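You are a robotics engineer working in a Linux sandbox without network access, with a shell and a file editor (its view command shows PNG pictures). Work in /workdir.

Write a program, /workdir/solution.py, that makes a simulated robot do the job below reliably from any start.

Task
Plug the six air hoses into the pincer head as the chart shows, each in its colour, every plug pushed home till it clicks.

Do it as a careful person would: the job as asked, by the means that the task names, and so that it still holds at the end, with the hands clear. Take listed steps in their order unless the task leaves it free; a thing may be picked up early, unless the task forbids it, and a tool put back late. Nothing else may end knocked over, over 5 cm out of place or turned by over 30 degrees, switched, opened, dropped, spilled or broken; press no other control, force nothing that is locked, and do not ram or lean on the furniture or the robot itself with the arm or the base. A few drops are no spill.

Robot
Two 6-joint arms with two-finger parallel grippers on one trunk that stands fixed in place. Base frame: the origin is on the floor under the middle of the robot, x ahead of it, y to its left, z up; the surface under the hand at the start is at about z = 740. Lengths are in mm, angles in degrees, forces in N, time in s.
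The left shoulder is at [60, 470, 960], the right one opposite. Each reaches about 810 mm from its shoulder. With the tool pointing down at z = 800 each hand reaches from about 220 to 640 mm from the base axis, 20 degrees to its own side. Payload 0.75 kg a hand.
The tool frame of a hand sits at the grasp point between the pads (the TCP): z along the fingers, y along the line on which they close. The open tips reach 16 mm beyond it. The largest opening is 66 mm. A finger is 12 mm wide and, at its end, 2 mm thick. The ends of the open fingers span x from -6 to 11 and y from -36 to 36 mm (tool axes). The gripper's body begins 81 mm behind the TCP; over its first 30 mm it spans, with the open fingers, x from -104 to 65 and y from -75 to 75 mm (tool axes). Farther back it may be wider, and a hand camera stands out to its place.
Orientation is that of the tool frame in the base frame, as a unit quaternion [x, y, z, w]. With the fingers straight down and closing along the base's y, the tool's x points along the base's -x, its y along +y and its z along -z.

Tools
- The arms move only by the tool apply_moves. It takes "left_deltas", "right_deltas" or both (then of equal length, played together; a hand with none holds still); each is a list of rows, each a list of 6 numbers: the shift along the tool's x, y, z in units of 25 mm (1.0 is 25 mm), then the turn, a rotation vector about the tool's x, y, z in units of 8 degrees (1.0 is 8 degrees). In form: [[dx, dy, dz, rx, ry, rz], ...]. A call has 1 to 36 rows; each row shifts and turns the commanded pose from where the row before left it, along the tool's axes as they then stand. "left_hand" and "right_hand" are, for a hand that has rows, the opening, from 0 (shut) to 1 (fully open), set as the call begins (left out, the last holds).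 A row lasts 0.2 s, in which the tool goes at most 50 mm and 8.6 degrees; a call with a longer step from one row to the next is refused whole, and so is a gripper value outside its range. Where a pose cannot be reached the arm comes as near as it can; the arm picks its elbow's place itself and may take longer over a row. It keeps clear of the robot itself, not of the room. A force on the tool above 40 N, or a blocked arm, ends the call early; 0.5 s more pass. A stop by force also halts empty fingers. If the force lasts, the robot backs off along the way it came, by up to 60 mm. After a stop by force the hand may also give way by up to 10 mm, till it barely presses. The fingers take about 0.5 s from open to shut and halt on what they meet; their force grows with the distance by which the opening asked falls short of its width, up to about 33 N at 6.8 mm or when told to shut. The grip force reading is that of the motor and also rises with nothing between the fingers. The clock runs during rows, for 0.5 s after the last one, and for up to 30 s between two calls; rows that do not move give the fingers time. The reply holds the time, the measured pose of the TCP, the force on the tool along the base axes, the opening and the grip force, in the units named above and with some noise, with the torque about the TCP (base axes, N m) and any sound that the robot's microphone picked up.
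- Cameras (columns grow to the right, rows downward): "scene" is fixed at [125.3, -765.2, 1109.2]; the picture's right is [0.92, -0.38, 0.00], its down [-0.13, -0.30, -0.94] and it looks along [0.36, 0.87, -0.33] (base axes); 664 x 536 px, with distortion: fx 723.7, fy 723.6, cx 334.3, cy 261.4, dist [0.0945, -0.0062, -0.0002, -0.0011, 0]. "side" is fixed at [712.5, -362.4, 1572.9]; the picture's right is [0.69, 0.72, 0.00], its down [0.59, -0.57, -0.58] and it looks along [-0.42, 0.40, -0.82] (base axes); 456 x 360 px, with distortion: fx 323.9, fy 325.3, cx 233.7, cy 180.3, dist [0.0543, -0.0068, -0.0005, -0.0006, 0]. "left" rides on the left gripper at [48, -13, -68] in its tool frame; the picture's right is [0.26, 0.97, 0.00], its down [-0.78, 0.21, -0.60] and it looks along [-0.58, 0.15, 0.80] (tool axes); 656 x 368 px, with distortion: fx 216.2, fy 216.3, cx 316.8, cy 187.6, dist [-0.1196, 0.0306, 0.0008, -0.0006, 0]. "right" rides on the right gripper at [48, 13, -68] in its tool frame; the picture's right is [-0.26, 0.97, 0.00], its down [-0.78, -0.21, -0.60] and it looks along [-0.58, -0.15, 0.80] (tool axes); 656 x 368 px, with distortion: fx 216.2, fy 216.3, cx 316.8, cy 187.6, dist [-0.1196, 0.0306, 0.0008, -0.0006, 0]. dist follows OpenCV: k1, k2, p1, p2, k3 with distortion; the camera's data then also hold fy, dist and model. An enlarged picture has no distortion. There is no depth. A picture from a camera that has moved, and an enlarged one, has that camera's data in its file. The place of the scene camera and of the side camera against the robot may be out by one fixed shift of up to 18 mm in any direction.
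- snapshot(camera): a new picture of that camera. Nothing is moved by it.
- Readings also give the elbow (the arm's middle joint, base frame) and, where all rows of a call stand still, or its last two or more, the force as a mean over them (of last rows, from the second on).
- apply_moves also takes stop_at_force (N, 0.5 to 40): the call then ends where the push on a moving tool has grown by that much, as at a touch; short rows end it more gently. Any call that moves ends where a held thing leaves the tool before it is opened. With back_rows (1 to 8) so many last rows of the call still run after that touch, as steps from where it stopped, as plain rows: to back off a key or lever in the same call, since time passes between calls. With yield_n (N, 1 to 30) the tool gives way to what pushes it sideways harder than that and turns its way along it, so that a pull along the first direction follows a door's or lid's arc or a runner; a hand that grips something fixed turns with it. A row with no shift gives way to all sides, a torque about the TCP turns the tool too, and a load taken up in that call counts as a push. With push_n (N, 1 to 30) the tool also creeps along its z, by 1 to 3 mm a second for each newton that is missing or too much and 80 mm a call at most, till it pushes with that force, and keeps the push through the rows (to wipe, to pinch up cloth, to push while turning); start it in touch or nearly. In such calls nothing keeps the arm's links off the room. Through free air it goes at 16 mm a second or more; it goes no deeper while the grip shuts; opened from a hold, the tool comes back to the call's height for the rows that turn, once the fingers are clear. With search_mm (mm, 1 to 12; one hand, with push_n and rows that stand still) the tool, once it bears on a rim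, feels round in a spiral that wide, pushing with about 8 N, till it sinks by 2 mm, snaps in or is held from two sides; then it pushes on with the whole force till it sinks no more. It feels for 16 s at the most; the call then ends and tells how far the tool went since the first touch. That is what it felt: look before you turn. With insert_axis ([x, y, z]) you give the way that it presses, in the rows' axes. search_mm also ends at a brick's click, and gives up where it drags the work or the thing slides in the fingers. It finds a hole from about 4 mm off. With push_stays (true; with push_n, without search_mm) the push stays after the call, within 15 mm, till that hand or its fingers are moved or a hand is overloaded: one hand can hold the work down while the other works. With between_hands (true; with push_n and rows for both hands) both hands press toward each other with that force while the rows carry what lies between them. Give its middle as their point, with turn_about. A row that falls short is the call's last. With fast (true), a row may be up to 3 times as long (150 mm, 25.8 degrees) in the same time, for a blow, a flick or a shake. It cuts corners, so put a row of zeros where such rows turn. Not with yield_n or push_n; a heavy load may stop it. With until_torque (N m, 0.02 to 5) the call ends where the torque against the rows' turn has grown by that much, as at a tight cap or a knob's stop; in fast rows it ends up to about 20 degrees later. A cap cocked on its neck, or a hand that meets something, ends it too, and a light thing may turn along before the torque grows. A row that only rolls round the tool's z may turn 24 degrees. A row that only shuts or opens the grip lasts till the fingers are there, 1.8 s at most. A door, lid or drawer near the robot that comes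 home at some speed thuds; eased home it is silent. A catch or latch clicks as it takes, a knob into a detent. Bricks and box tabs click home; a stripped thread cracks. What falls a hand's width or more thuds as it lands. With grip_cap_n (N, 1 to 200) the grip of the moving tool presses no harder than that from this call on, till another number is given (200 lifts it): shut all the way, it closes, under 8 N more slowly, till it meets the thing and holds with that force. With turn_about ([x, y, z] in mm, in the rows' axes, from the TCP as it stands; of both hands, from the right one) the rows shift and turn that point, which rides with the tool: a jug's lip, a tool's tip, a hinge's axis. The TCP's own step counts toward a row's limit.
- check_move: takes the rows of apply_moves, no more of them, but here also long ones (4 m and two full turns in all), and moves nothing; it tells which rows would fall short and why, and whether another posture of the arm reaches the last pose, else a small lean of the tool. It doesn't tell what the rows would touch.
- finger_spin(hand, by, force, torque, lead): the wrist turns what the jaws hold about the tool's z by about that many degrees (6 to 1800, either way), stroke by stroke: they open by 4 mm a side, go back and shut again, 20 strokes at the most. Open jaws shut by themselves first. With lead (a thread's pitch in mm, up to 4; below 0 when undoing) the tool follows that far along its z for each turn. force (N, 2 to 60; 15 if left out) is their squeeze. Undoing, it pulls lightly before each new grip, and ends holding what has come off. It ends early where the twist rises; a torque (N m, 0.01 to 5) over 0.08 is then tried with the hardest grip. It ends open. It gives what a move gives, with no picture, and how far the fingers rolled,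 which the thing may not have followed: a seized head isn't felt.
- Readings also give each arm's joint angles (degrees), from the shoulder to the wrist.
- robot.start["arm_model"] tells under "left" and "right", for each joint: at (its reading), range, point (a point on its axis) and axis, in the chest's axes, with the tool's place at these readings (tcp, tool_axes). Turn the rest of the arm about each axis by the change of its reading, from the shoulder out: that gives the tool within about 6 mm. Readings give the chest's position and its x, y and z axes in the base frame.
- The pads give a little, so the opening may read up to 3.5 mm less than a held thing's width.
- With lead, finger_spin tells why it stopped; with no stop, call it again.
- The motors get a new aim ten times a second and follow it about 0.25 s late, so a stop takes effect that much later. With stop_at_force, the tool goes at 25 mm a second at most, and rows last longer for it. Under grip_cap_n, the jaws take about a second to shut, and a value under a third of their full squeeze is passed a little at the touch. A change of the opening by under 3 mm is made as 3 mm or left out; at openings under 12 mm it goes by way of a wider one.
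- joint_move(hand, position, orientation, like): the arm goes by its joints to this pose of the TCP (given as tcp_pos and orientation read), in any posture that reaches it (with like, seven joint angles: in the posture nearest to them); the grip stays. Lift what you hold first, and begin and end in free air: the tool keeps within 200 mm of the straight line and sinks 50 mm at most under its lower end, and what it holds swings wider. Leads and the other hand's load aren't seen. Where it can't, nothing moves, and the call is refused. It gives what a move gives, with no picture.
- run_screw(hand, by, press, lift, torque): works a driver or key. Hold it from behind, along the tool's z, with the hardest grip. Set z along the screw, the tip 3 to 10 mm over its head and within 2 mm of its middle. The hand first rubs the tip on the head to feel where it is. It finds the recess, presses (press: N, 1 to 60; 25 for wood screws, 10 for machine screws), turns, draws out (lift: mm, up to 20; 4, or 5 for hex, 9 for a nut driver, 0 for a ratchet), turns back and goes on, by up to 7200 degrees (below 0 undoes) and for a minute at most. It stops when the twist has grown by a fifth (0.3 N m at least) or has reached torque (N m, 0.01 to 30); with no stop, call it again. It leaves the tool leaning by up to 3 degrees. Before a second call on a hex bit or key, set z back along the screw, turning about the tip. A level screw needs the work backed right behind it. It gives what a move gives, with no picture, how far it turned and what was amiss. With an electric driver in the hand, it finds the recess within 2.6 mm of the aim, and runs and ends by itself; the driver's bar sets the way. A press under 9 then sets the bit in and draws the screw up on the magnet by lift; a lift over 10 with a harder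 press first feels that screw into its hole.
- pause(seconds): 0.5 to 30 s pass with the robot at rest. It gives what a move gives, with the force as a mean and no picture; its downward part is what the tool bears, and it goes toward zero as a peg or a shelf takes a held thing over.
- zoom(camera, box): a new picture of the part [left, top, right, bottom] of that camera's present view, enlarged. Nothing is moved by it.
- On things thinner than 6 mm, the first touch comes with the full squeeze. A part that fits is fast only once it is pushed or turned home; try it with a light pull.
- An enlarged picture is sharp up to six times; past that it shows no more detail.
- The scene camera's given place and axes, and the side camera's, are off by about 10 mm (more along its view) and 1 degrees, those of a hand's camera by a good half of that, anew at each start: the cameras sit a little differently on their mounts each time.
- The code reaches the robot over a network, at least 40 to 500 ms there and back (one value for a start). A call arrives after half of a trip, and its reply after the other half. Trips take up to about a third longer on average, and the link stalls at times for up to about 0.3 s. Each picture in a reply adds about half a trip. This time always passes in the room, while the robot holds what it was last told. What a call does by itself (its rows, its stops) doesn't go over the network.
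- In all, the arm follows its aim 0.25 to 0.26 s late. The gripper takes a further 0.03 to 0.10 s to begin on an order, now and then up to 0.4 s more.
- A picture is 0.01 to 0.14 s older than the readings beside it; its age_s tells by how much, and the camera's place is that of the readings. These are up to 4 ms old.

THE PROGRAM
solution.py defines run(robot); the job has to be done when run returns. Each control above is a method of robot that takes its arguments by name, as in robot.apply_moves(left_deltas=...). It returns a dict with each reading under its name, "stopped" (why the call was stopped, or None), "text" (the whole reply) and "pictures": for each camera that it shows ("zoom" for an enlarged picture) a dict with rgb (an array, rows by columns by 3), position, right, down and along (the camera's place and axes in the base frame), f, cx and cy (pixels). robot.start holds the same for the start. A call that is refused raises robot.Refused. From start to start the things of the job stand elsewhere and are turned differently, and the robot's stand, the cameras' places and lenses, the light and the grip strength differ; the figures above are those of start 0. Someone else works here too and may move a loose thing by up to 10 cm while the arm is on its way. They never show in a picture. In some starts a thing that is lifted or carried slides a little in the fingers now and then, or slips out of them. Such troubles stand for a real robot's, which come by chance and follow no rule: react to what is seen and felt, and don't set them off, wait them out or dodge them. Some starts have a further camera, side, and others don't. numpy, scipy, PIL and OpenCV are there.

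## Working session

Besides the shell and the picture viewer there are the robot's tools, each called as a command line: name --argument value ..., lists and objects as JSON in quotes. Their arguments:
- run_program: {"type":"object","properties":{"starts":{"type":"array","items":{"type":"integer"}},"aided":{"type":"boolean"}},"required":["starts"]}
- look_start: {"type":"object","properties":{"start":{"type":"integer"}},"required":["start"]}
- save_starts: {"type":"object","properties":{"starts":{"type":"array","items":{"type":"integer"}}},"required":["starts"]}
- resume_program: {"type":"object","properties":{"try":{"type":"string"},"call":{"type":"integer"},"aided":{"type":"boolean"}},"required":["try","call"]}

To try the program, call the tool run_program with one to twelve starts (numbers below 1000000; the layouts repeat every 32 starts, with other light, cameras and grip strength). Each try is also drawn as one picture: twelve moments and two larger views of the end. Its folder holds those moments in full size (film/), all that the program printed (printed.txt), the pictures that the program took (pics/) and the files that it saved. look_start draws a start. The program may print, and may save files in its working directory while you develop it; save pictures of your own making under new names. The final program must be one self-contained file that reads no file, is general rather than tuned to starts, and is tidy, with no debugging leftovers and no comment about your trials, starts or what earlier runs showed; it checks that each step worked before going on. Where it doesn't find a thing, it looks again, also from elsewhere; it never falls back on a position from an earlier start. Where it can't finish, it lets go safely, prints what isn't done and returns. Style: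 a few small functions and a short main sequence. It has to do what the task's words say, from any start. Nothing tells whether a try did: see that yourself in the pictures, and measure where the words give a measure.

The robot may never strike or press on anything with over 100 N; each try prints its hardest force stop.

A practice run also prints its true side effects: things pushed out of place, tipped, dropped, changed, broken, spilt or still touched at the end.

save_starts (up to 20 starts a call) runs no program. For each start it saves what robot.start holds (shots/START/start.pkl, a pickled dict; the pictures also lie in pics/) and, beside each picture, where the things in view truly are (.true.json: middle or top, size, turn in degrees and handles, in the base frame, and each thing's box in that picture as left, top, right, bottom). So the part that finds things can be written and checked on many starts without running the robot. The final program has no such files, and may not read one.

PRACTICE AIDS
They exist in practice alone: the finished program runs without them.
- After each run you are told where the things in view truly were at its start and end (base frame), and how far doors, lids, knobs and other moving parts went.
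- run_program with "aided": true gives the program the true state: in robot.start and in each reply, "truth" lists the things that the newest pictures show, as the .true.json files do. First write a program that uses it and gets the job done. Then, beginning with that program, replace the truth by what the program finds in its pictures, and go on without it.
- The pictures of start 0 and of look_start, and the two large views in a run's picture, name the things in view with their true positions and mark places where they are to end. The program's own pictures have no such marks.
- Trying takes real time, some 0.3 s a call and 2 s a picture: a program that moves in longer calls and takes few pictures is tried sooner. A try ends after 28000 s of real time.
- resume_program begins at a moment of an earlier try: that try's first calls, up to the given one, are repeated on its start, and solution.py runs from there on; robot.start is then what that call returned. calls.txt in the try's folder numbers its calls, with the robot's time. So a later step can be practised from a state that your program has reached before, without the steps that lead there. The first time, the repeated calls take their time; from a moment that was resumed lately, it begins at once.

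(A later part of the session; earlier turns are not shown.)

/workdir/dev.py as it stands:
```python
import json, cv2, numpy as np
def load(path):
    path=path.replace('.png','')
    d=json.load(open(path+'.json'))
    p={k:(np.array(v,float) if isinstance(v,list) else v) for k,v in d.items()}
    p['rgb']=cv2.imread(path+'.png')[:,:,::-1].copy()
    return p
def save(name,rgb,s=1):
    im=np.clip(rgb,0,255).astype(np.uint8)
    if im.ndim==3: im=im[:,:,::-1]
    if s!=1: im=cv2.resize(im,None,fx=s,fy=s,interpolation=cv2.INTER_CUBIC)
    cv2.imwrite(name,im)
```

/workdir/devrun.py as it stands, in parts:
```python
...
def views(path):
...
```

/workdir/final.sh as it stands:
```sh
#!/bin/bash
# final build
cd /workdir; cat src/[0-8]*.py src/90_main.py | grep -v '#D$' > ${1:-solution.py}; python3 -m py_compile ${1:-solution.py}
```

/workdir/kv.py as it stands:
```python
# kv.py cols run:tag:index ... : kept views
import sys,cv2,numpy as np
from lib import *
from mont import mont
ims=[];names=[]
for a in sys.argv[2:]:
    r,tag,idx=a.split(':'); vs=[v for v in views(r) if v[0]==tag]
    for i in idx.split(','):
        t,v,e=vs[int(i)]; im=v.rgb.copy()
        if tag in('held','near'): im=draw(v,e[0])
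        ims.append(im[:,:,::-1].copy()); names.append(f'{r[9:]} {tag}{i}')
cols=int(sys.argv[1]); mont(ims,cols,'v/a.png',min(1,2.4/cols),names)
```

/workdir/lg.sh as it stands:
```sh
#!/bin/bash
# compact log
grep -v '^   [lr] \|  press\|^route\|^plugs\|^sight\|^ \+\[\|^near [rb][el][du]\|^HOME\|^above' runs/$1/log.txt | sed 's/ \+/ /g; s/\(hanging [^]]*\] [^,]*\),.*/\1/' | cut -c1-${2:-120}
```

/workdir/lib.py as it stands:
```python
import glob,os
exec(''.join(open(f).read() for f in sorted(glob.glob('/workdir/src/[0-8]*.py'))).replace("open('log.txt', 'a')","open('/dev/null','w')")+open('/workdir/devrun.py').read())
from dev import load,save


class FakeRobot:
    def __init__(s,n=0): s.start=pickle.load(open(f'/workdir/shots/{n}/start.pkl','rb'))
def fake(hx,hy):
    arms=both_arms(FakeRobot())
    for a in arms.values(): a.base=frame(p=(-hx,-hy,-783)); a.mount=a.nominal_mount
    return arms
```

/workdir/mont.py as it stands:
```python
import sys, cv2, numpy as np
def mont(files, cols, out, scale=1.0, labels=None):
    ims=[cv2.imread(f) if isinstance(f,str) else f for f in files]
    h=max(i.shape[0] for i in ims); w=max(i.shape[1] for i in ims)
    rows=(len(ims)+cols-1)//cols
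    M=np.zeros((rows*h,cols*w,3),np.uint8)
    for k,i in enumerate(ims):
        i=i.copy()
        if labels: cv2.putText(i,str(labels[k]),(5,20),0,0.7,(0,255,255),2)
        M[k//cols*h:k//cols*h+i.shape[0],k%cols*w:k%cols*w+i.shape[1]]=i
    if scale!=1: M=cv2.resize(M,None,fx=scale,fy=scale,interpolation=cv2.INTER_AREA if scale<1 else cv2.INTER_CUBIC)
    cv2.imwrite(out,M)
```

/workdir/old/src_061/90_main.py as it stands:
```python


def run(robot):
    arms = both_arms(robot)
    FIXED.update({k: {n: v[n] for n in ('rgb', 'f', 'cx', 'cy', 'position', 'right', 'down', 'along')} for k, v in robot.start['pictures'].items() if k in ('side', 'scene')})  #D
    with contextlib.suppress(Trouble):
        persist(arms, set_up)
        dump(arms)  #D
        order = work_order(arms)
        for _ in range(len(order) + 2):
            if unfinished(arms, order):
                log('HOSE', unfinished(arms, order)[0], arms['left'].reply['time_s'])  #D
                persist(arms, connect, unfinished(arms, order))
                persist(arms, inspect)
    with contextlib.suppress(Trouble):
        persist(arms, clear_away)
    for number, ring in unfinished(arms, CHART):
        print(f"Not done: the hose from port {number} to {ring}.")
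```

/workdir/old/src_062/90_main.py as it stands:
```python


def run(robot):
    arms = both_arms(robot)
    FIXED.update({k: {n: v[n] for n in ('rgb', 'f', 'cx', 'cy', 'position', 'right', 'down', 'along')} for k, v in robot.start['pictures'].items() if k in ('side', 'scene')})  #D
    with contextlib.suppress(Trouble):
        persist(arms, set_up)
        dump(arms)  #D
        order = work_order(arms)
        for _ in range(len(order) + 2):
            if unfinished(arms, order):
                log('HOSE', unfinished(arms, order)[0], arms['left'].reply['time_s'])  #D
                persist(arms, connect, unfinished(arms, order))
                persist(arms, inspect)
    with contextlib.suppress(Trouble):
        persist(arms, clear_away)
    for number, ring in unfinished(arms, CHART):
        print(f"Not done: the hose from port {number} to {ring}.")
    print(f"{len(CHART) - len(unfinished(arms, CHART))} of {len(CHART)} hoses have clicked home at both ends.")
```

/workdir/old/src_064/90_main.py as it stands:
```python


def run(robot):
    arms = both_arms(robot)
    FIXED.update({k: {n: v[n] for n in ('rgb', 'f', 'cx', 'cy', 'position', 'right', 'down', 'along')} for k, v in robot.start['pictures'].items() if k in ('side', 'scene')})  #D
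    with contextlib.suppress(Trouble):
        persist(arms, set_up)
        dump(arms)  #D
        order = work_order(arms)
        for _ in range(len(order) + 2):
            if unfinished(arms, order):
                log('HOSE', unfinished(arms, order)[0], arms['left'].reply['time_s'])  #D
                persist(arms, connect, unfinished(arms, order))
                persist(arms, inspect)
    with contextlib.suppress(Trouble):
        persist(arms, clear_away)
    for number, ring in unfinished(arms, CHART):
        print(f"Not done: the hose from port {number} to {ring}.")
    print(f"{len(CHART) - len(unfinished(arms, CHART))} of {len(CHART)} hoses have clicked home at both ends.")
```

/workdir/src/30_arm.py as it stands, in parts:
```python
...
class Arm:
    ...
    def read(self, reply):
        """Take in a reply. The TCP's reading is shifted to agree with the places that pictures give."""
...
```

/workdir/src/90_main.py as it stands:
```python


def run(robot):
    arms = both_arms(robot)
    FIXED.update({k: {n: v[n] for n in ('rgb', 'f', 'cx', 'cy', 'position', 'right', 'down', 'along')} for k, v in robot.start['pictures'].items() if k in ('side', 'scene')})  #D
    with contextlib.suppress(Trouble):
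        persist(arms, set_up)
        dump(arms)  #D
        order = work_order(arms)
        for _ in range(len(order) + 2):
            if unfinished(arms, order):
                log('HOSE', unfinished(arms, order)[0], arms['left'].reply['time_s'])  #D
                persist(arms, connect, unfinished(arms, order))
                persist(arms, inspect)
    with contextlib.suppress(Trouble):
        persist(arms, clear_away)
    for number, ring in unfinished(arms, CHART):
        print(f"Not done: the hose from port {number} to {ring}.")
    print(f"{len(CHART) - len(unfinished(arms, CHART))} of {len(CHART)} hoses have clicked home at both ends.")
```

View /workdir/v/a.png

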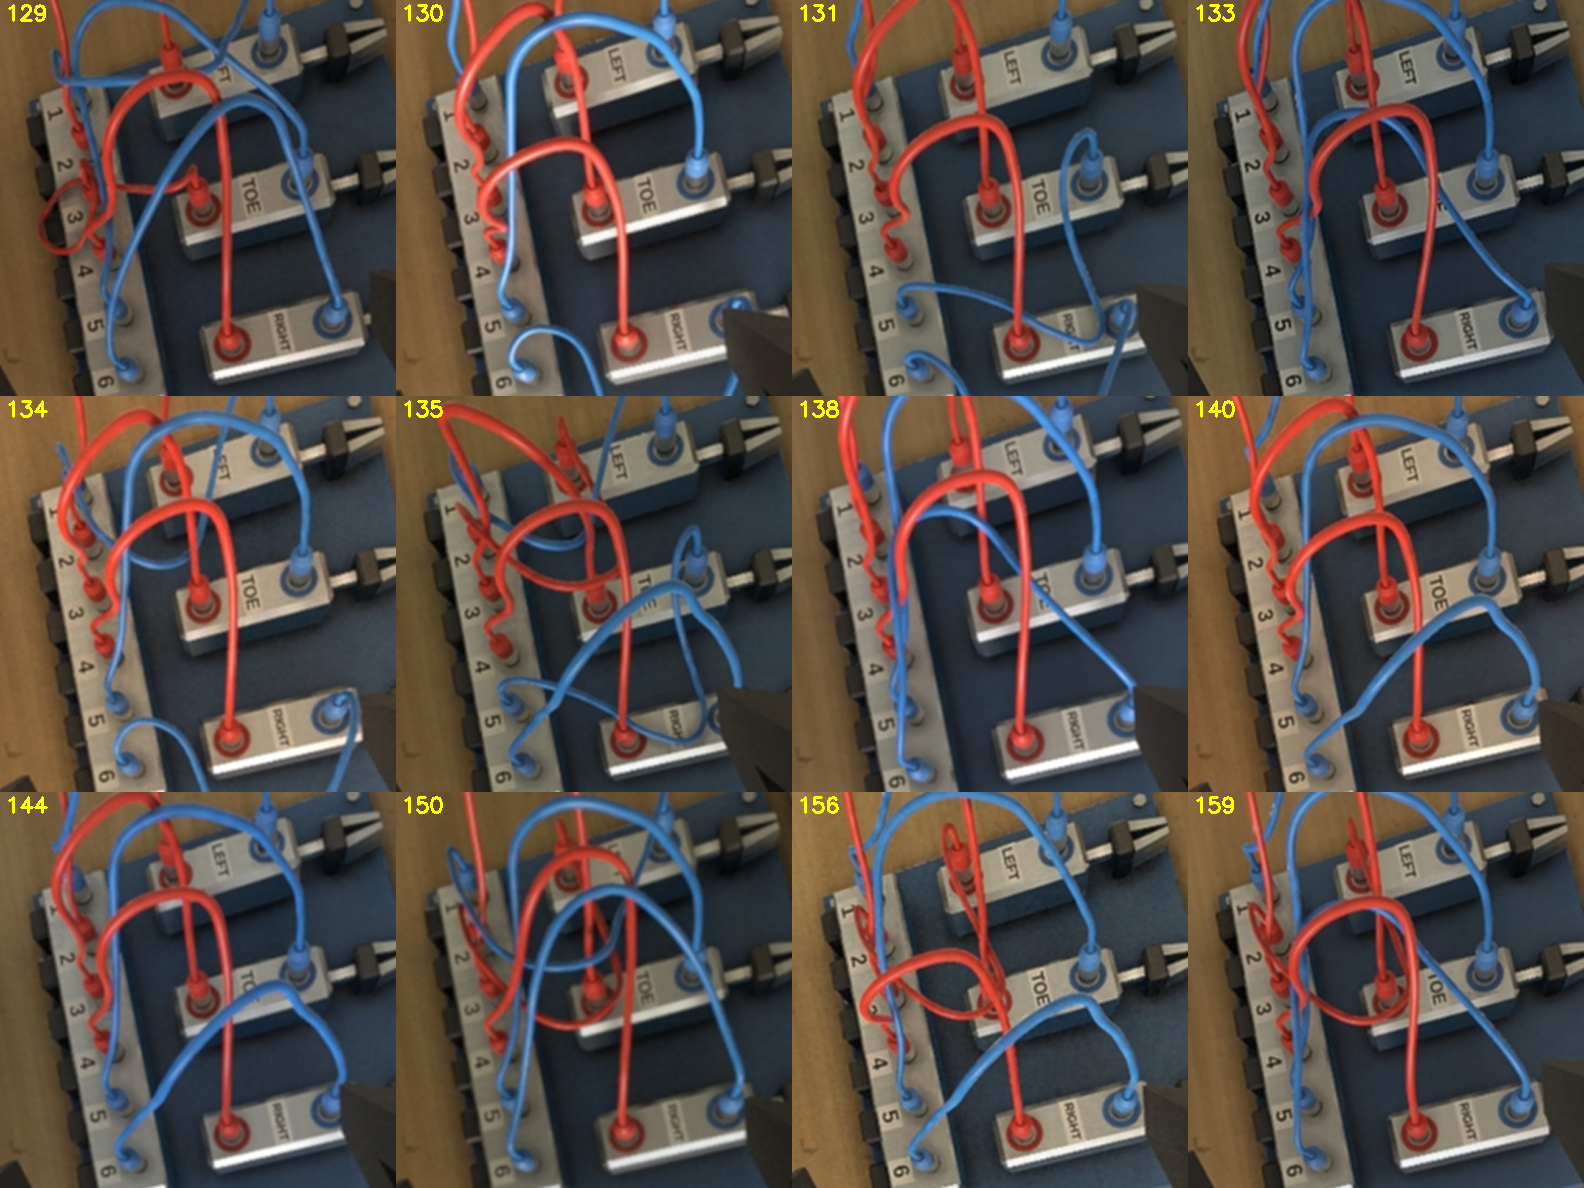

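```bash
cd /workdir; ./lg.sh 064_start129 | grep -v "^cal\|^inspect" | sed -n '1,62p' | cut -c1-110; echo; ./lg.sh 064_start129 | grep -v "^cal\|^inspect" | sed -n "/HOSE ('1'/,/HOSE ('[46]'/p" | cut -c1-110
```

```text
HOSE ('3', 'TOE red') 173.1
near left red[ 63.7 252.5 -36.2]h-81p0s0.49 (42, 0)
shut [ 7.5 0. 17.1] [ 7.4 -0. 6.7]
hanging [ -91.3 -102.1 215. ] [red[ -71.8 -113.1 215.6]h-119p-86s0.58
shut [ 9.3 -0. 13.7] [ 7.5 -0. 6.7]
PORT TOE red right 60 12 245.3
held [11.1 -0. 13. ] tip [27.4 0.3 26.2] ang 38.8 1.0 [0.39, 0.41, 0.42]
PECK 0 0.0 [ 0.5 3. -1.7]
started [ 1.9 -0.2 -5.5]
stands 1.09
PORT 3 left -20 5 297.1
held [ 8.4 0.4 16.6] tip [23.4 0.5 31.3] ang 44.4 0.2 [0.25, 0.24, 0.36]
started [-0.7 0.5 -7.6]
stands 0.83
PORT 3 left -80 5 350.0
contact [ 2.4 -1.2 -1.4]
PORT TOE red left -100 10 383.2
contact [-2. -0.3 -7.6]
PORT TOE red left -100 10 410.7
TROUBLE the fingers missed the plug 421.0
PORT 3 left -80 3 426.1
shut [ 9.7 -0. 13.9] [7.4 0. 6.7]
TROUBLE the plug is stuck in port 3 462.3
PORT 3 left -80 3 467.2
shut [ 9.1 -0. 12.7] [ 7.4 -0. 6.7]
hanging [ -91.3 -102.1 215. ] [red[ -98.1 -151.3 217.6]h-76p-86s0.55
shut [ 8.2 0. 13.3] [7.5 0. 6.6]
PORT TOE red left -80 3 562.2
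held [ 9.5 0.9 10.3] tip [28.5 0.5 19.3] ang 25.5 -1.1 [0.31, 0.38, 0.38]
PECK 0 0.0 [-0.6 -0.6 -1.5]
PECK 2.2 0.0 [ 2.4 -1.6 -1.2]
started [ 0.5 0.3 -6.8]
stands 1.17
PORT 3 right 30 17 619.2
held [ 8.7 -0.2 13.1] tip [25.2 -0.1 26.1] ang 38.1 0.2 [0.28, 0.36, 0.37]
PECK 0 0.0 [ 1.5 2.2 -1.6]
PECK 2.2 0.0 [ 2.6 2.5 -1.9]
PECK 2.2 60.0 [ 0.9 3.5 -1.6]
PECK 2.2 120.0 [-1.4 3.3 -1.9]
started [-1.7 -1.4 -7.7]
stands 0.92
PORT 3 left -80 5 703.4
contact [ 0.1 -0.8 -3. ]
PORT 3 left -80 5 734.5
shut [ 9.9 -0. 14.2] [7.4 0. 6.7]
PORT 3 left -80 5 757.6
TROUBLE the plug in port 3 did not click 788.7
PORT 3 left -20 5 790.8
held [ 8.1 0.4 13.9] tip [24.9 0.1 26.5] ang 37.0 -0.7 [0.32, 0.37, 0.34]
started [ 1.8 -0.9 -7.4]
stands 0.94
PORT 3 left -80 5 837.9
contact [-0.5 -3.2 -0.4]
PORT TOE red left -100 10 869.5
contact [ 0.8 -0.9 -1.3]
HOSE ('5', 'TOE blue') 913.5
near right blue[ 53.5 -214.3 -36.2]h104p10s0.53 (0, 0)
shut [ 7.7 -0. 9.4] [10. -0. -0.1]
hanging [ -91.3 -102.1 215. ] [blue[-116.9 -16.7 221. ]h-25p-83s0.13
shut [ 7.2 0. 12.3] [7.4 0. 6.7]
hanging [ -91.3 -102.1 215. ] [blue[-90.4 -90.8 222. ]h3p-75s0.48
shut [ 9.3 0. 12.6] [7.3 0. 6.8]

HOSE ('1', 'LEFT blue') 1555.7
near left blue[-125.6 177.3 -36.2]h-53p0s0.55 (42, -16)
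shut [ 4.8 0. 19.2] [7.4 0. 6.7]
hanging [ -91.3 -102.1 215. ] [blue[ -93.6 -123.1 214. ]h8p-87s0.44
shut [ 9.6 0. 12.4] [7.4 0. 6.7]
PORT LEFT blue left -90 9 1647.6
held [ 6.3 0.4 16.3] tip [21.1 0.2 31.1] ang 44.9 -0.5 [0.5, 0.5, 0.5]
PECK 0 0.0 [-0.5 -3. 0.9]
started [ 0.5 -7. -6.8]
stands 3.44
TROUBLE the plug did not stay in port LEFT blue 1704.7
hanging [ -91.3 -102.1 215. ] [blue[-100.7 -16. 208.4]h-163p-79s0.17
hanging [ -91.3 -102.1 280. ] [blue[-74.1 -73.2 213.6]h15p-43s0.16]
hanging [-91.3 -12.1 245. ] [blue[-135.5 76.7 258.3]h-10p-82s0.11
shut [ 7.4 0. 11.9] [7.6 0. 6.5]
PORT LEFT blue left -90 10 1798.7
held [10.3 0.2 11.6] tip [25. 0.3 26.6] ang 45.4 0.3 [0.41, 0.42, 0.42]
started [-0.3 0.4 -6.3]
stands 0.92
PORT 4 right 20 55 1837.8
held [11.2 0.3 12.9] tip [26.8 0.8 27. ] ang 42.0 1.2 [0.34, 0.37, 0.37]
started [-0.8 0.5 -6.4]
stands 1.09
PORT 4 left 10 49 1880.5
shut [ 7.7 0. 15.1] [7.4 0. 6.7]
PORT 1 left -70 7 1913.6
held [ 8.3 0.7 12.2] tip [23.2 0.4 27. ] ang 44.7 -0.7 [0.26, 0.27, 0.27]
started [ 0.1 -0.5 -6.6]
stands 0.90
PORT 1 left -70 7 1966.7
contact [-0.9 -2.1 -2.2]
PORT LEFT blue left -90 10 1989.9
contact [ 0.8 -1. -2.2]
HOSE ('4', 'RIGHT red') 2037.8
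```

```bash
cd /workdir; ./lg.sh 064_start150 | grep -v "^cal\|^inspect" | sed -n "/HOSE ('6'/,\$p" | cut -c1-110; for s in 133 134 135; do echo $s; grep -B7 "^TROUBLE" runs/064_start$s/log.txt | cut -c1-170; done
```

```text
HOSE ('6', 'RIGHT blue') 1570.6
near right blue[ 134.1 -251.2 -36.2]h108p0s0.52 (42, -8)
shut [ 6.5 -0. 17.6] [7.4 0. 6.7]
hanging [-86.3 -99.9 215. ] [blue[-108. -3.8 219.3]h-83p-30s0.11
shut [10.1 0. 14.1] [ 7.5 -0. 6.6]
PORT RIGHT blue right 70 18 1651.4
held [ 6.8 -0.1 18.5] tip [22.2 0.2 32.7] ang 42.6 0.8 [0.46, 0.47, 0.47]
started [-0.3 0. -7.3]
stands 0.48
PORT 6 left 10 26 1686.8
held [11.8 0.2 14.1] tip [26.7 -0.2 28.9] ang 45.0 -1.2 [0.4, 0.43, 0.43]
started [-0.8 -0.1 -6.6]
stands 0.93
PORT 6 right 80 10 1734.0
contact [-0.5 1.8 -1.8]
PORT RIGHT blue right 70 22 1759.4
contact [ 1.1 2.5 -4.5]
PORT RIGHT blue right 70 22 1801.2
shut [ 8.7 -0. 13.2] [7.4 0. 6.7]
PORT RIGHT blue right 70 22 1834.7
TROUBLE the plug in port RIGHT blue did not click 1867.7
PORT RIGHT blue right 70 23 1869.8
held [14.8 0.1 9.5] tip [35.3 0.4 14.1] ang 12.5 0.8 [0.18, 0.49, 0.49]
TROUBLE the plug did not sit properly in the fingers 1893.5
PORT 6 right 80 10 1903.5
shut [ 8. -0. 14.5] [7.4 0. 6.7]
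TROUBLE the plug is stuck in port 6 1941.2
PORT 6 right 80 10 1946.3
shut [ 8. -0. 13.3] [7.4 0. 6.7]
hanging [-86.3 -99.9 215. ] [blue[-93.2 -61.3 227.5]h-5p-60s0.49
shut [ 9.8 -0. 14.1] [ 7.1 -0. 7. ]
PORT RIGHT blue right 70 21 2037.6
held [ 7.6 -0.1 10.7] tip [25.8 0.2 21.1] ang 29.8 0.6 [0.41, 0.44, 0.44]
started [ 0.7 1.9 -6.8]
stands 0.41
PORT 6 left 10 27 2075.9
held [ 9.8 0.1 15.1] tip [24. -0.5 30.6] ang 47.5 -1.4 [0.39, 0.41, 0.41]
started [-0.2 -0.3 -6.6]
stands 0.81
PORT 6 right 80 10 2122.2
contact [ 1.1 0.9 -2. ]
PORT RIGHT blue right 70 22 2145.6
contact [-0. 0.9 -2.6]
133
   r 896.2 p [ 223.3 -225.1   -1.3] e [5.2 0.4 5.9] F [0.7 0.1 1.8] q [ 25  59  50   4  40 115] w 24.1 
   r 898.2 p [ 218.5 -226.2   -8.6] e [ 0.4 -0.6 -1.4] F [-1.2 -1.   1.9] q [ 24  60  51   5  40 114] w 24.1 
   r 899.5 p [ 216.9 -226.4  -22.3] e [-1.2 -0.9  0.8] F [-8.8 -4.7  5.7] q [ 25  61  52   5  39 114] w 24.5 
   r 901.3 p [ 218.4 -225.   -22.4] e [ 1.5  1.4 -0.1] F [-1.4 -1.6  3.7] q [ 25  61  52   4  38 115] w 12.6 
shut [ 7.3 -0.  17.7] [9.4 0.  3.4]
   r 902.9 p [ 212.4 -226.8   15.6] e [ -6.   -1.8 -22. ] F [ 6.1  1.3 -3.6] q [ 25  57  51   4  44 115] w 12.6 
   r 905.3 p [ 118.4 -235.7   98.4] e [ 170.2   19.6 -131.6] F [-3.7 -3.4 -1.2] q [ 28  36  72   3  54 102] w 0.0 stopped in row 7 (right hand): the held thing left the t
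TROUBLE stopped in row 7 (right hand): the held thing left the tool; the commanded pose is now the measured one 905.3
134
   r 445.9 p [ 192.3 -220.6  -13.2] e [0.1 0.8 0.5] F [-6.4 -0.6  2.5] q [ 8 51 76 47 66 60] w 24.3 
   r 447.5 p [ 191.2 -220.4  -28.9] e [-1.   1.1  0.8] F [-7.9 -2.2  4.5] q [ 8 53 76 47 65 58] w 24.5 
   r 449.4 p [ 192.  -219.7  -28.8] e [0.8 0.7 0.1] F [-6.7 -1.4  4.3] q [ 8 53 76 48 65 58] w 12.2 
shut [ 7.1 -0.  16.2] [7.4 0.  6.7]
   r 451.4 p [ 191.7 -219.    20.5] e [ -0.4   0.7 -10.7] F [ 7.3  0.7 -4. ] q [ 8 48 76 46 69 62] w 12.2 
route right 10 lift 123.0 123.0 3.0
   r 454.8 p [ 141.7 -230.9  206.8] e [ 27.7   5.7 -23.2] F [-3.9 -0.9 -0.9] q [17 16 85 20 72 63] w 0.0 stopped in row 11 (right hand): the held thing left the tool; the
TROUBLE stopped in row 11 (right hand): the held thing left the tool; the commanded pose is now the measured one 454.8
135
   r 540.5 p [ 171.6 -248.9  -12.6] e [ 1.3 -0.5  1.4] F [-4.9 -1.9  2.6] q [16 48 84 54 55 64] w 24.1 
   r 542.9 p [ 171.  -249.1  -14.1] e [ 0.7 -0.7 -0.1] F [-6.1 -2.5  3.4] q [16 48 84 54 56 64] w 24.1 
   r 545.0 p [ 171.6 -247.7  -28.8] e [1.2 0.7 1.2] F [-4.5 -1.7  3.5] q [16 50 84 55 54 62] w 24.1 
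   r 547.2 p [ 171.8 -246.7  -29. ] e [ 0.2  1.  -0.2] F [-6.4 -2.5  4.1] q [16 50 83 55 54 61] w 12.5 
shut [ 7.3 -0.  16.4] [7.4 0.  6.7]
   r 550.0 p [ 171.5 -246.7   19.7] e [ -0.3   0.  -11.3] F [ 7.7  2.4 -4. ] q [16 44 84 52 58 67] w 11.8 
   r 553.2 p [ 115.8 -250.9  152.1] e [ 34.7   3.4 -77.9] F [2.4 0.3 0.9] q [26 22 86 21 67 72] w 0.0 stopped in row 8 (right hand): the held thing left the tool; the com
TROUBLE stopped in row 8 (right hand): the held thing left the tool; the commanded pose is now the measured one 553.2
```

```bash
cd /workdir; grep "^cal" runs/064_start129/log.txt; python3 kv.py 4 064_start129:held:0,1,6,7 064_start129:above:0,3,4 064_start129:stands:0,3,4 064_start150:stands:-4,-3; awk '/^contact/{c++} c==3' runs/064_start129/log.txt | head -26 | cut -c1-140; awk '/^contact/{c++} c==12' runs/064_start150/log.txt | head -26 | cut -c1-140
```

```text
cal left 15 [439.8 111.9 782.4] [-21.1 -20.6   0.4   0.3  -0.4   2.8   0.2   0.1   0.5  -4.4   0.9  -2.   -1.5   2.8   4.8   0.7  -0.1   0.3] res 0.14 0.60
cal right 8 [439.3  94.9 784.9] [-20.   -4.2  -1.7  -0.2   0.5   4.4   0.3  -0.1  -0.3  -2.9   1.4   0.2  -0.    1.    7.1  -0.6  -0.2  -0.1] res 0.11 0.43
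contact [ 0.1 -0.8 -3. ]
   l 720.0 p [-0.4 23.8 52. ] e [ 4.1 -5.4 12.3] F [ 0.5  1.6 15.2] q [  28   29  110   83   36 -120] w 1.5 
     press 8 sunk 1.0 [0. 0. 0.] 0
   l 721.5 p [-0.4 24.1 51.6] e [ 7.1 -9.3 22.2] F [-3.4  2.5 21.9] q [  28   29  109   83   36 -120] w 1.5 
     press 14 sunk 1.5 [-0.2  0.3  0. ] 0
   l 722.9 p [-0.2 23.9 51.7] e [ 10.4 -12.6  30.3] F [-2.2  2.7 26.4] q [  28   29  110   82   35 -120] w 1.5 
     press 19 sunk 1.3 [-0.4  0.3  0. ] 0
   l 724.3 p [-0.1 23.7 51.5] e [ 13.4 -15.3  36.1] F [-2.6  2.3 30.5] q [  28   29  109   82   35 -120] w 1.5 
     press 23 sunk 1.5 [-0.8  0.6  0. ] 0
   l 728.3 p [-1.2 23.8 50.8] e [ 13.3 -16.6  38.5] F [ 0.1  3.2 35.7] q [  28   29  110   82   35 -121] w 1.5 
     press 25 sunk 2.2 [-0.8  0.6  0. ] 2
   l 729.7 p [-2.3 24.1 52.1] e [-1.5 -0.2  1.2] F [-2.1  2.8  8. ] q [  28   29  110   83   36 -120] w 1.5 
     press 0 sunk 1.0 [-0.  0.  0.] 0
   l 731.1 p [-5.5 23.3 47.3] e [-3.2 -0.8 -4.8] F [-0.1  0.5  3.1] q [  28   30  110   82   36 -120] w 27.6 
   l 732.3 p [-10.3  39.6  65.7] e [-2.  -1.4 -9.6] F [ 4.4 -3.8 -3.8] q [  27   26  112   77   38 -115] w 27.6 
   l 733.5 p [-14.   55.6  92.8] e [ -2.8  -3.  -10.4] F [ 5.6 -2.2 -4.9] q [  25   21  114   73   40 -112] w 27.6 
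   l 734.5 p [-14.9  65.2 106.5] e [ -2.3  -2.3 -10.8] F [ 4.9 -3.  -2.6] q [  23   18  115   71   42 -110] w 27.6 
PORT 3 left -80 5 734.5
   l 736.4 p [-5.2 63.5 76.1] e [ 2.7 -1.4 10.1] F [ 0.3 -0.2  2.1] q [  23   23  115   78   39 -119] w 31.5 
   l 739.0 p [-4.2 41.  35.1] e [-1.6  6.1 -3.5] F [-4.4  2.7  2.3] q [  26   30  112   84   37 -123] w 31.5 
   l 741.0 p [ 3.9 21.6 33. ] e [ 4.7 -3.   3.8] F [-0.7  0.3  1. ] q [  28   32  108   85   35 -123] w 31.5 
   l 743.0 p [-0.4 23.9 30.6] e [ 0.4 -0.7  1.5] F [0.7 0.3 1.3] q [  28   33  109   85   36 -123] w 31.5 
   l 744.8 p [-0.5 24.  30.4] e [-0.   0.1 -0.3] F [1.2 0.7 3.7] q [  28   33  109   86   36 -123] w 12.6 
shut [ 9.9 -0.  14.2] [7.4 0.  6.7]
   l 746.2 p [-0.9 24.1 30.7] e [-3.2  3.9 -9.9] F [ 1.9 -0.9 -3.6] q [  28   33  109   86   36 -123] w 12.6 
     press -6 sunk -0.4 [0. 0. 0.] 0
contact [ 1.1  2.5 -4.5]
   r 1775.7 p [129.9 -98.4  51.3] e [ 5.7  3.8 22.4] F [7.9 5.7 9.7] q [ 36  56  56  47  34 -66] w 1.7 
     press 8 sunk 0.3 [0. 0. 0.] 0
   r 1777.1 p [129.5 -98.8  51.1] e [ 9.   8.  37.2] F [ 8.2  6.2 13.5] q [ 36  56  56  47  34 -66] w 1.7 
     press 14 sunk 0.5 [0.9 0.6 0. ] 0
   r 1778.5 p [129.2 -99.2  50.8] e [11.5 11.6 48.8] F [ 3.8  3.2 19.1] q [ 36  56  56  47  34 -67] w 1.7 
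     press 19 sunk 0.8 [2.  1.5 0. ] 0
   r 1779.9 p [129.2 -99.3  50.6] e [13.4 14.5 57.5] F [10.2  8.8 22.1] q [ 36  56  56  47  34 -67] w 1.7 
     press 23 sunk 1.0 [3.3 2.6 0. ] 0
   r 1783.9 p [129.  -99.8  50.5] e [15.3 15.4 62.8] F [-4.8 -2.1 24.7] q [ 36  56  56  47  34 -66] w 1.7 
     press 25 sunk 1.0 [3.3 2.6 0. ] 2
   r 1787.9 p [128.5 -98.6  49.9] e [15.9 17.4 64.8] F [ 6.6  6.4 23.8] q [ 36  56  56  47  34 -66] w 1.7 
     press 26 sunk 1.7 [3.3 2.6 0. ] 4
   r 1791.9 p [128.3 -98.6  49.7] e [17.9 18.9 70.3] F [ 1.2  3.7 25. ] q [ 36  56  56  47  35 -66] w 1.7 
     press 28 sunk 1.9 [3.3 2.6 0. ] 2
   r 1793.2 p [128.3 -98.5  49.6] e [14.4 24.  73.8] F [ 9.   8.9 27.1] q [ 36  56  56  47  34 -67] w 1.7 
     press 30 sunk 2.0 [5.  3.4 0. ] 0
   r 1794.6 p [128.6 -98.4  49.5] e [20.  22.  78.4] F [ 2.3  3.9 29.4] q [ 36  56  56  47  34 -67] w 1.7 
     press 32 sunk 2.1 [5.  4.1 0. ] 0
   r 1796.4 p [128.9 -98.7  51.1] e [-2.5 -1.4  1.6] F [-4.9 -3.3  4.4] q [ 36  56  56  47  34 -66] w 1.7 
     press 0 sunk 0.5 [0. 0. 0.] 0
   r 1797.8 p [128.4 -98.9  48.5] e [-0.5 -0.2 -2.6] F [-1.4 -1.1  2.3] q [ 36  56  56  47  34 -66] w 27.7 
   r 1799.0 p [ 118.  -114.    59.1] e [ -4.2   1.7 -17.3] F [ 8.6  6.7 -4. ] q [ 36  52  62  48  35 -67] w 27.7 
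   r 1800.2 p [ 112.2 -130.3   88.7] e [ -4.    2.3 -15.7] F [ 9.5  6.4 -2.7] q [ 35  46  67  48  36 -68] w 27.7 
   r 1801.2 p [ 109.5 -139.9  102.1] e [ -3.7   1.1 -16.3] F [ 8.1  5.9 -2.9] q [ 34  43  70  48  36 -68] w 27.7 
PORT RIGHT blue right 70 22 1801.2
```

View /workdir/v/a.png

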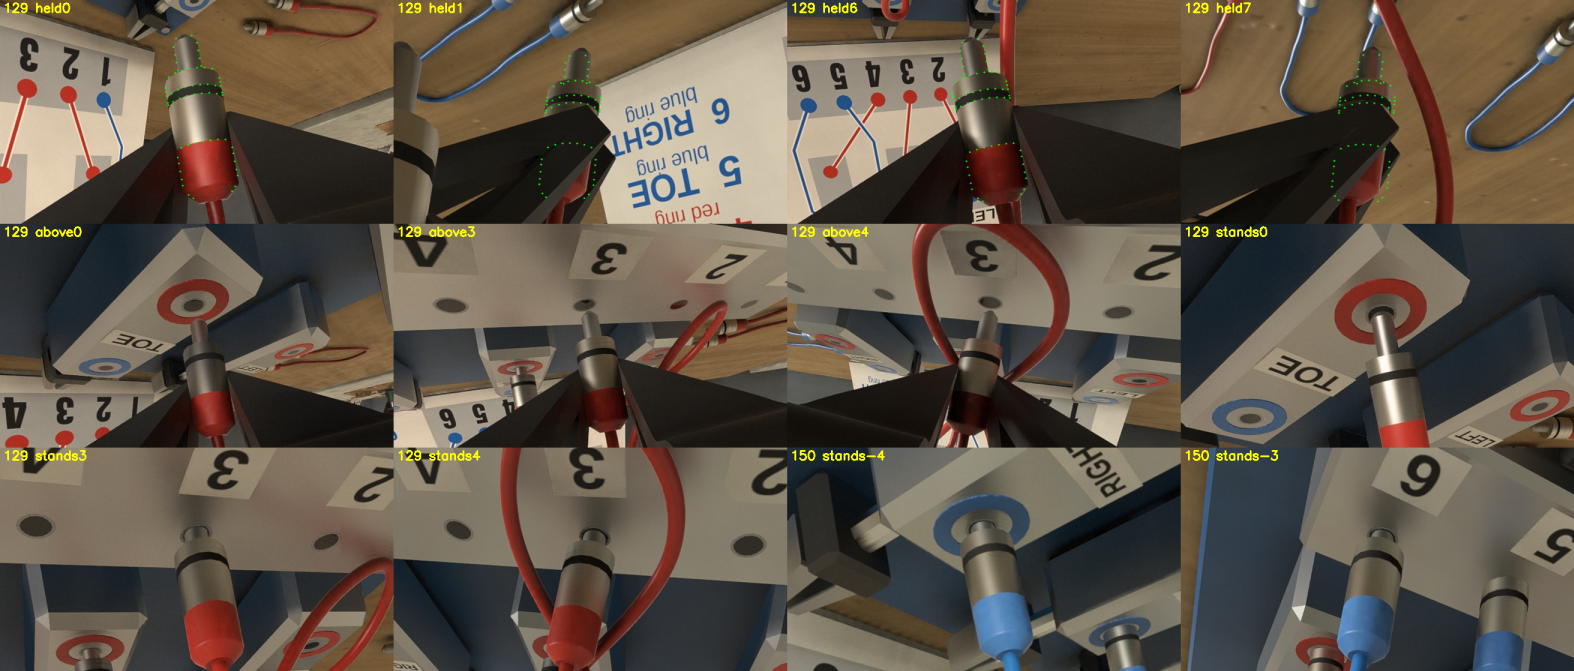

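```bash
cd /workdir; ls shots | wc -l; ls shots/5 shots/5/pics; python3 -c "
import json,glob
f=sorted(glob.glob('shots/5/pics/*true.json'))[0]; print(open(f).read()[:900])"
cat > t_chart.py <<'E'
from lib import *
from mont import mont
best={}
pts=np.array([(x,y,z) for x,z in ((275,-20),(330,150)) for y in (-110,110)],float)
for d in sorted(glob.glob('runs/0[456]*_start*/views.pks')):
    r=d.split('/')[1]
    if int(r[:3]) not in (49,57,62,64): continue
    lay=int(r.split('start')[1])%32
    for t,v,e in views(r):
        if t not in('hang','held','survey','inspect'): continue
        hsv=cv2.cvtColor(v.rgb,cv2.COLOR_RGB2HSV); white=((hsv[...,1]<70)&(hsv[...,2]>120)).mean()
        if t=='hang' and white>best.get(lay,(0,))[0]: best[lay]=(white,r,v.rgb[::-1,::-1,::-1].copy())
ims=[cv2.resize(best[k][2],(400,224),interpolation=cv2.INTER_AREA) for k in sorted(best)]
print(len(ims)); mont(ims,4,'v/a.png',1,[str(k) for k in sorted(best)])
E
python3 t_chart.py
```

```text
40
shots/5:
pics
start.pkl

shots/5/pics:
000_left.json
000_left.png
000_left.true.json
000_right.json
000_right.png
000_right.true.json
000_scene.json
000_scene.png
000_scene.true.json
000_side.json
000_side.png
000_side.true.json
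{"time_s": 0.0, "things": [{"name": "blue air hose", "centre": [450.0, 422.0, 745.0], "corners": [[491.0, 471.0, 743.0], [458.0, 487.0, 746.0], [399.0, 358.0, 747.0], [440.0, 341.0, 747.0]], "top_z": 747.0, "box": [374, 113, 439, 172]}, {"name": "blue hose plug", "centre": [390.0, 339.0, 747.0], "size": [14.0, 14.0, 42.0], "yaw": -30.0, "tilt": 89, "foot_top_z": [739.0, 755.0], "box": [374, 97, 394, 117]}, {"name": "blue hose plug", "centre": [432.0, 322.0, 747.0], "size": [14.0, 14.0, 42.0], "yaw": -22.0, "tilt": 90, "foot_top_z": [739.0, 754.0], "box": [356, 120, 376, 137]}, {"name": "red air hose", "centre": [401.0, 354.0, 743.0], "corners": [[423.0, 411.0, 742.0], [387.0, 415.0, 742.0], [373.0, 278.0, 747.0], [416.0, 275.0, 747.0]], "top_z": 747.0, "box": [343, 86, 424, 136]}, {"name": "red hose plug", "centre": [372.0, 257.0, 747.0], "size": [14.0, 14.0, 42.0], "yaw": 162.0, "tilt":
32
```

View /workdir/v/a.png

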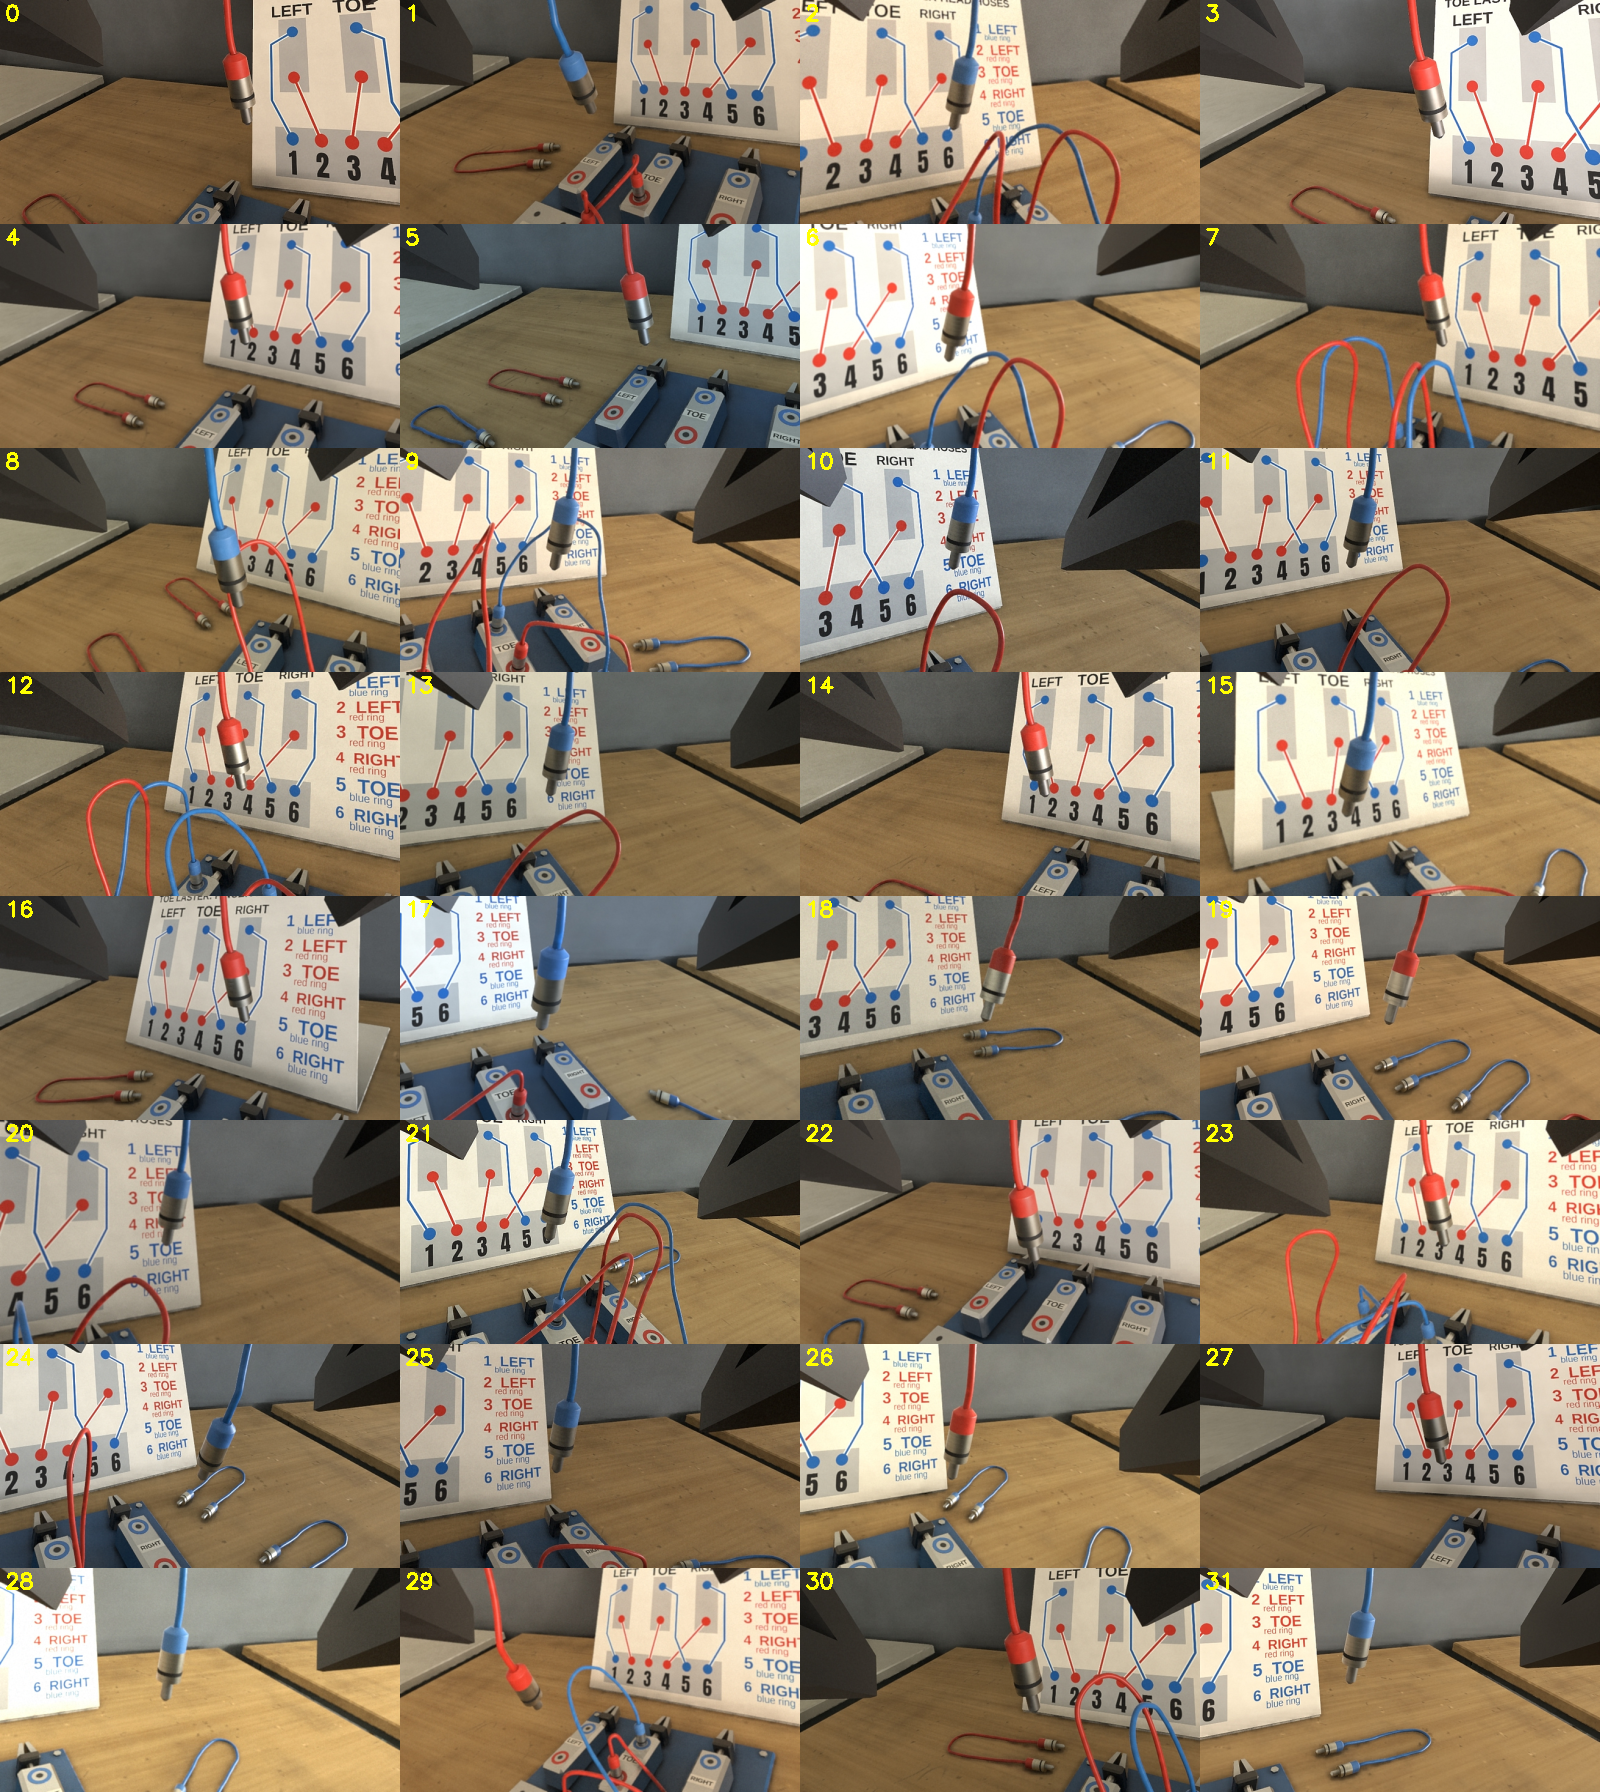

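```bash
cd /workdir; ./final.sh; grep -n "log(\|keep(\|peek(\|pickle\|open(\|#D\|target\|FIXED" solution.py; grep -n "#" solution.py | grep -v "# -----"; awk 'length>120' solution.py; tail -22 solution.py; head -32 solution.py; cp solution.py old/final_065.py; md5sum solution.py
```

```text
433:    change = np.nan_to_num(np.log((inner + 12) / (outer + 12)))
15:# The chart in working order: the middle pincer first, and red before the blue that arches over it.
19:SPARE = "4"  # while it is free, a plug can stand in this port to change hands
21:# The head's frame: origin in the middle of the numbered row, x towards the pincers, z up.
28:# Solid parts as (x from, x to, y from, y to, top).
93:STAND = np.array([172, 825])  # the robot's own stand reaches this far ahead and this high
282:    plugged = {}  # the ports with a plug in them, and whether it has clicked
745:                    toppling = (way < 0) * (50 if "TOE" in own else 10)  # a middle hose would fall on other ports
1012:    if arm.other.pose[2, 3] < 130:  # rise above the hoses' arches before crossing them
1016:    if arm.other.held:  # draw the hose away from this hand's housing
1019:    # Come in low and go a little too far: that pushes aside a hose that leans over the port.
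    if all(arm.held for arm in arms.values()):
        hand_over(min(arms.values(), key=lambda arm: arm.pose[2, 3]))
    for arm in arms.values():
        if arm.held:
            put_down(arm)
    park(*arms.values())


def run(robot):
    arms = both_arms(robot)
    with contextlib.suppress(Trouble):
        persist(arms, set_up)
        order = work_order(arms)
        for _ in range(len(order) + 2):
            if unfinished(arms, order):
                persist(arms, connect, unfinished(arms, order))
                persist(arms, inspect)
    with contextlib.suppress(Trouble):
        persist(arms, clear_away)
    for number, ring in unfinished(arms, CHART):
        print(f"Not done: the hose from port {number} to {ring}.")
    print(f"{len(CHART) - len(unfinished(arms, CHART))} of {len(CHART)} hoses have clicked home at both ends.")
"""Plug the six air hoses into the pincer head.

The hand cameras find the head by its ports, and both arms are calibrated against it. For each hose, one hand
picks up a plug and lets the hose hang, the other takes the free plug, and each starts its plug in its port.
Then the plugs are pushed home from behind till they click, and the head is looked over.
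"""
import contextlib
import functools

import cv2
import numpy as np
from scipy.optimize import least_squares, linear_sum_assignment
from scipy.spatial.transform import Rotation

# The chart in working order: the middle pincer first, and red before the blue that arches over it.
CHART = [("3", "TOE red"), ("5", "TOE blue"),
         ("2", "LEFT red"), ("1", "LEFT blue"),
         ("4", "RIGHT red"), ("6", "RIGHT blue")]
SPARE = "4"  # while it is free, a plug can stand in this port to change hands

# The head's frame: origin in the middle of the numbered row, x towards the pincers, z up.
PORTS = {str(i + 1): (0, 100 - 40 * i) for i in range(6)}
PORTS.update({f"{name} {colour}": (x, y) for colour, x in (("red", 67), ("blue", 132))
              for name, y in (("LEFT", 95), ("TOE", 0), ("RIGHT", -95))})
PORTS = {name: np.array([x, y, 0.0]) for name, (x, y) in PORTS.items()}
HOLES = np.array(list(PORTS.values()))
TABLE = -43.0
# Solid parts as (x from, x to, y from, y to, top).
BLOCKS = np.array([(-52, 215, -148, 148, -35), (-47, 16, -118, 118, 0)]
                  + [(50, 148, y - 18, y + 18, 0) for y in (-95, 0, 95)]
                  + [(148, 215, y - 14, y + 14, -6) for y in (-95, 0, 95)], float)
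CHART_ROOM = np.array([(x, 450, -260, 260, top) for x, top in ((255, 55), (295, 155), (335, 240))], float)
80e6d97ca5bbef1d17f606bc96060005  solution.py
```

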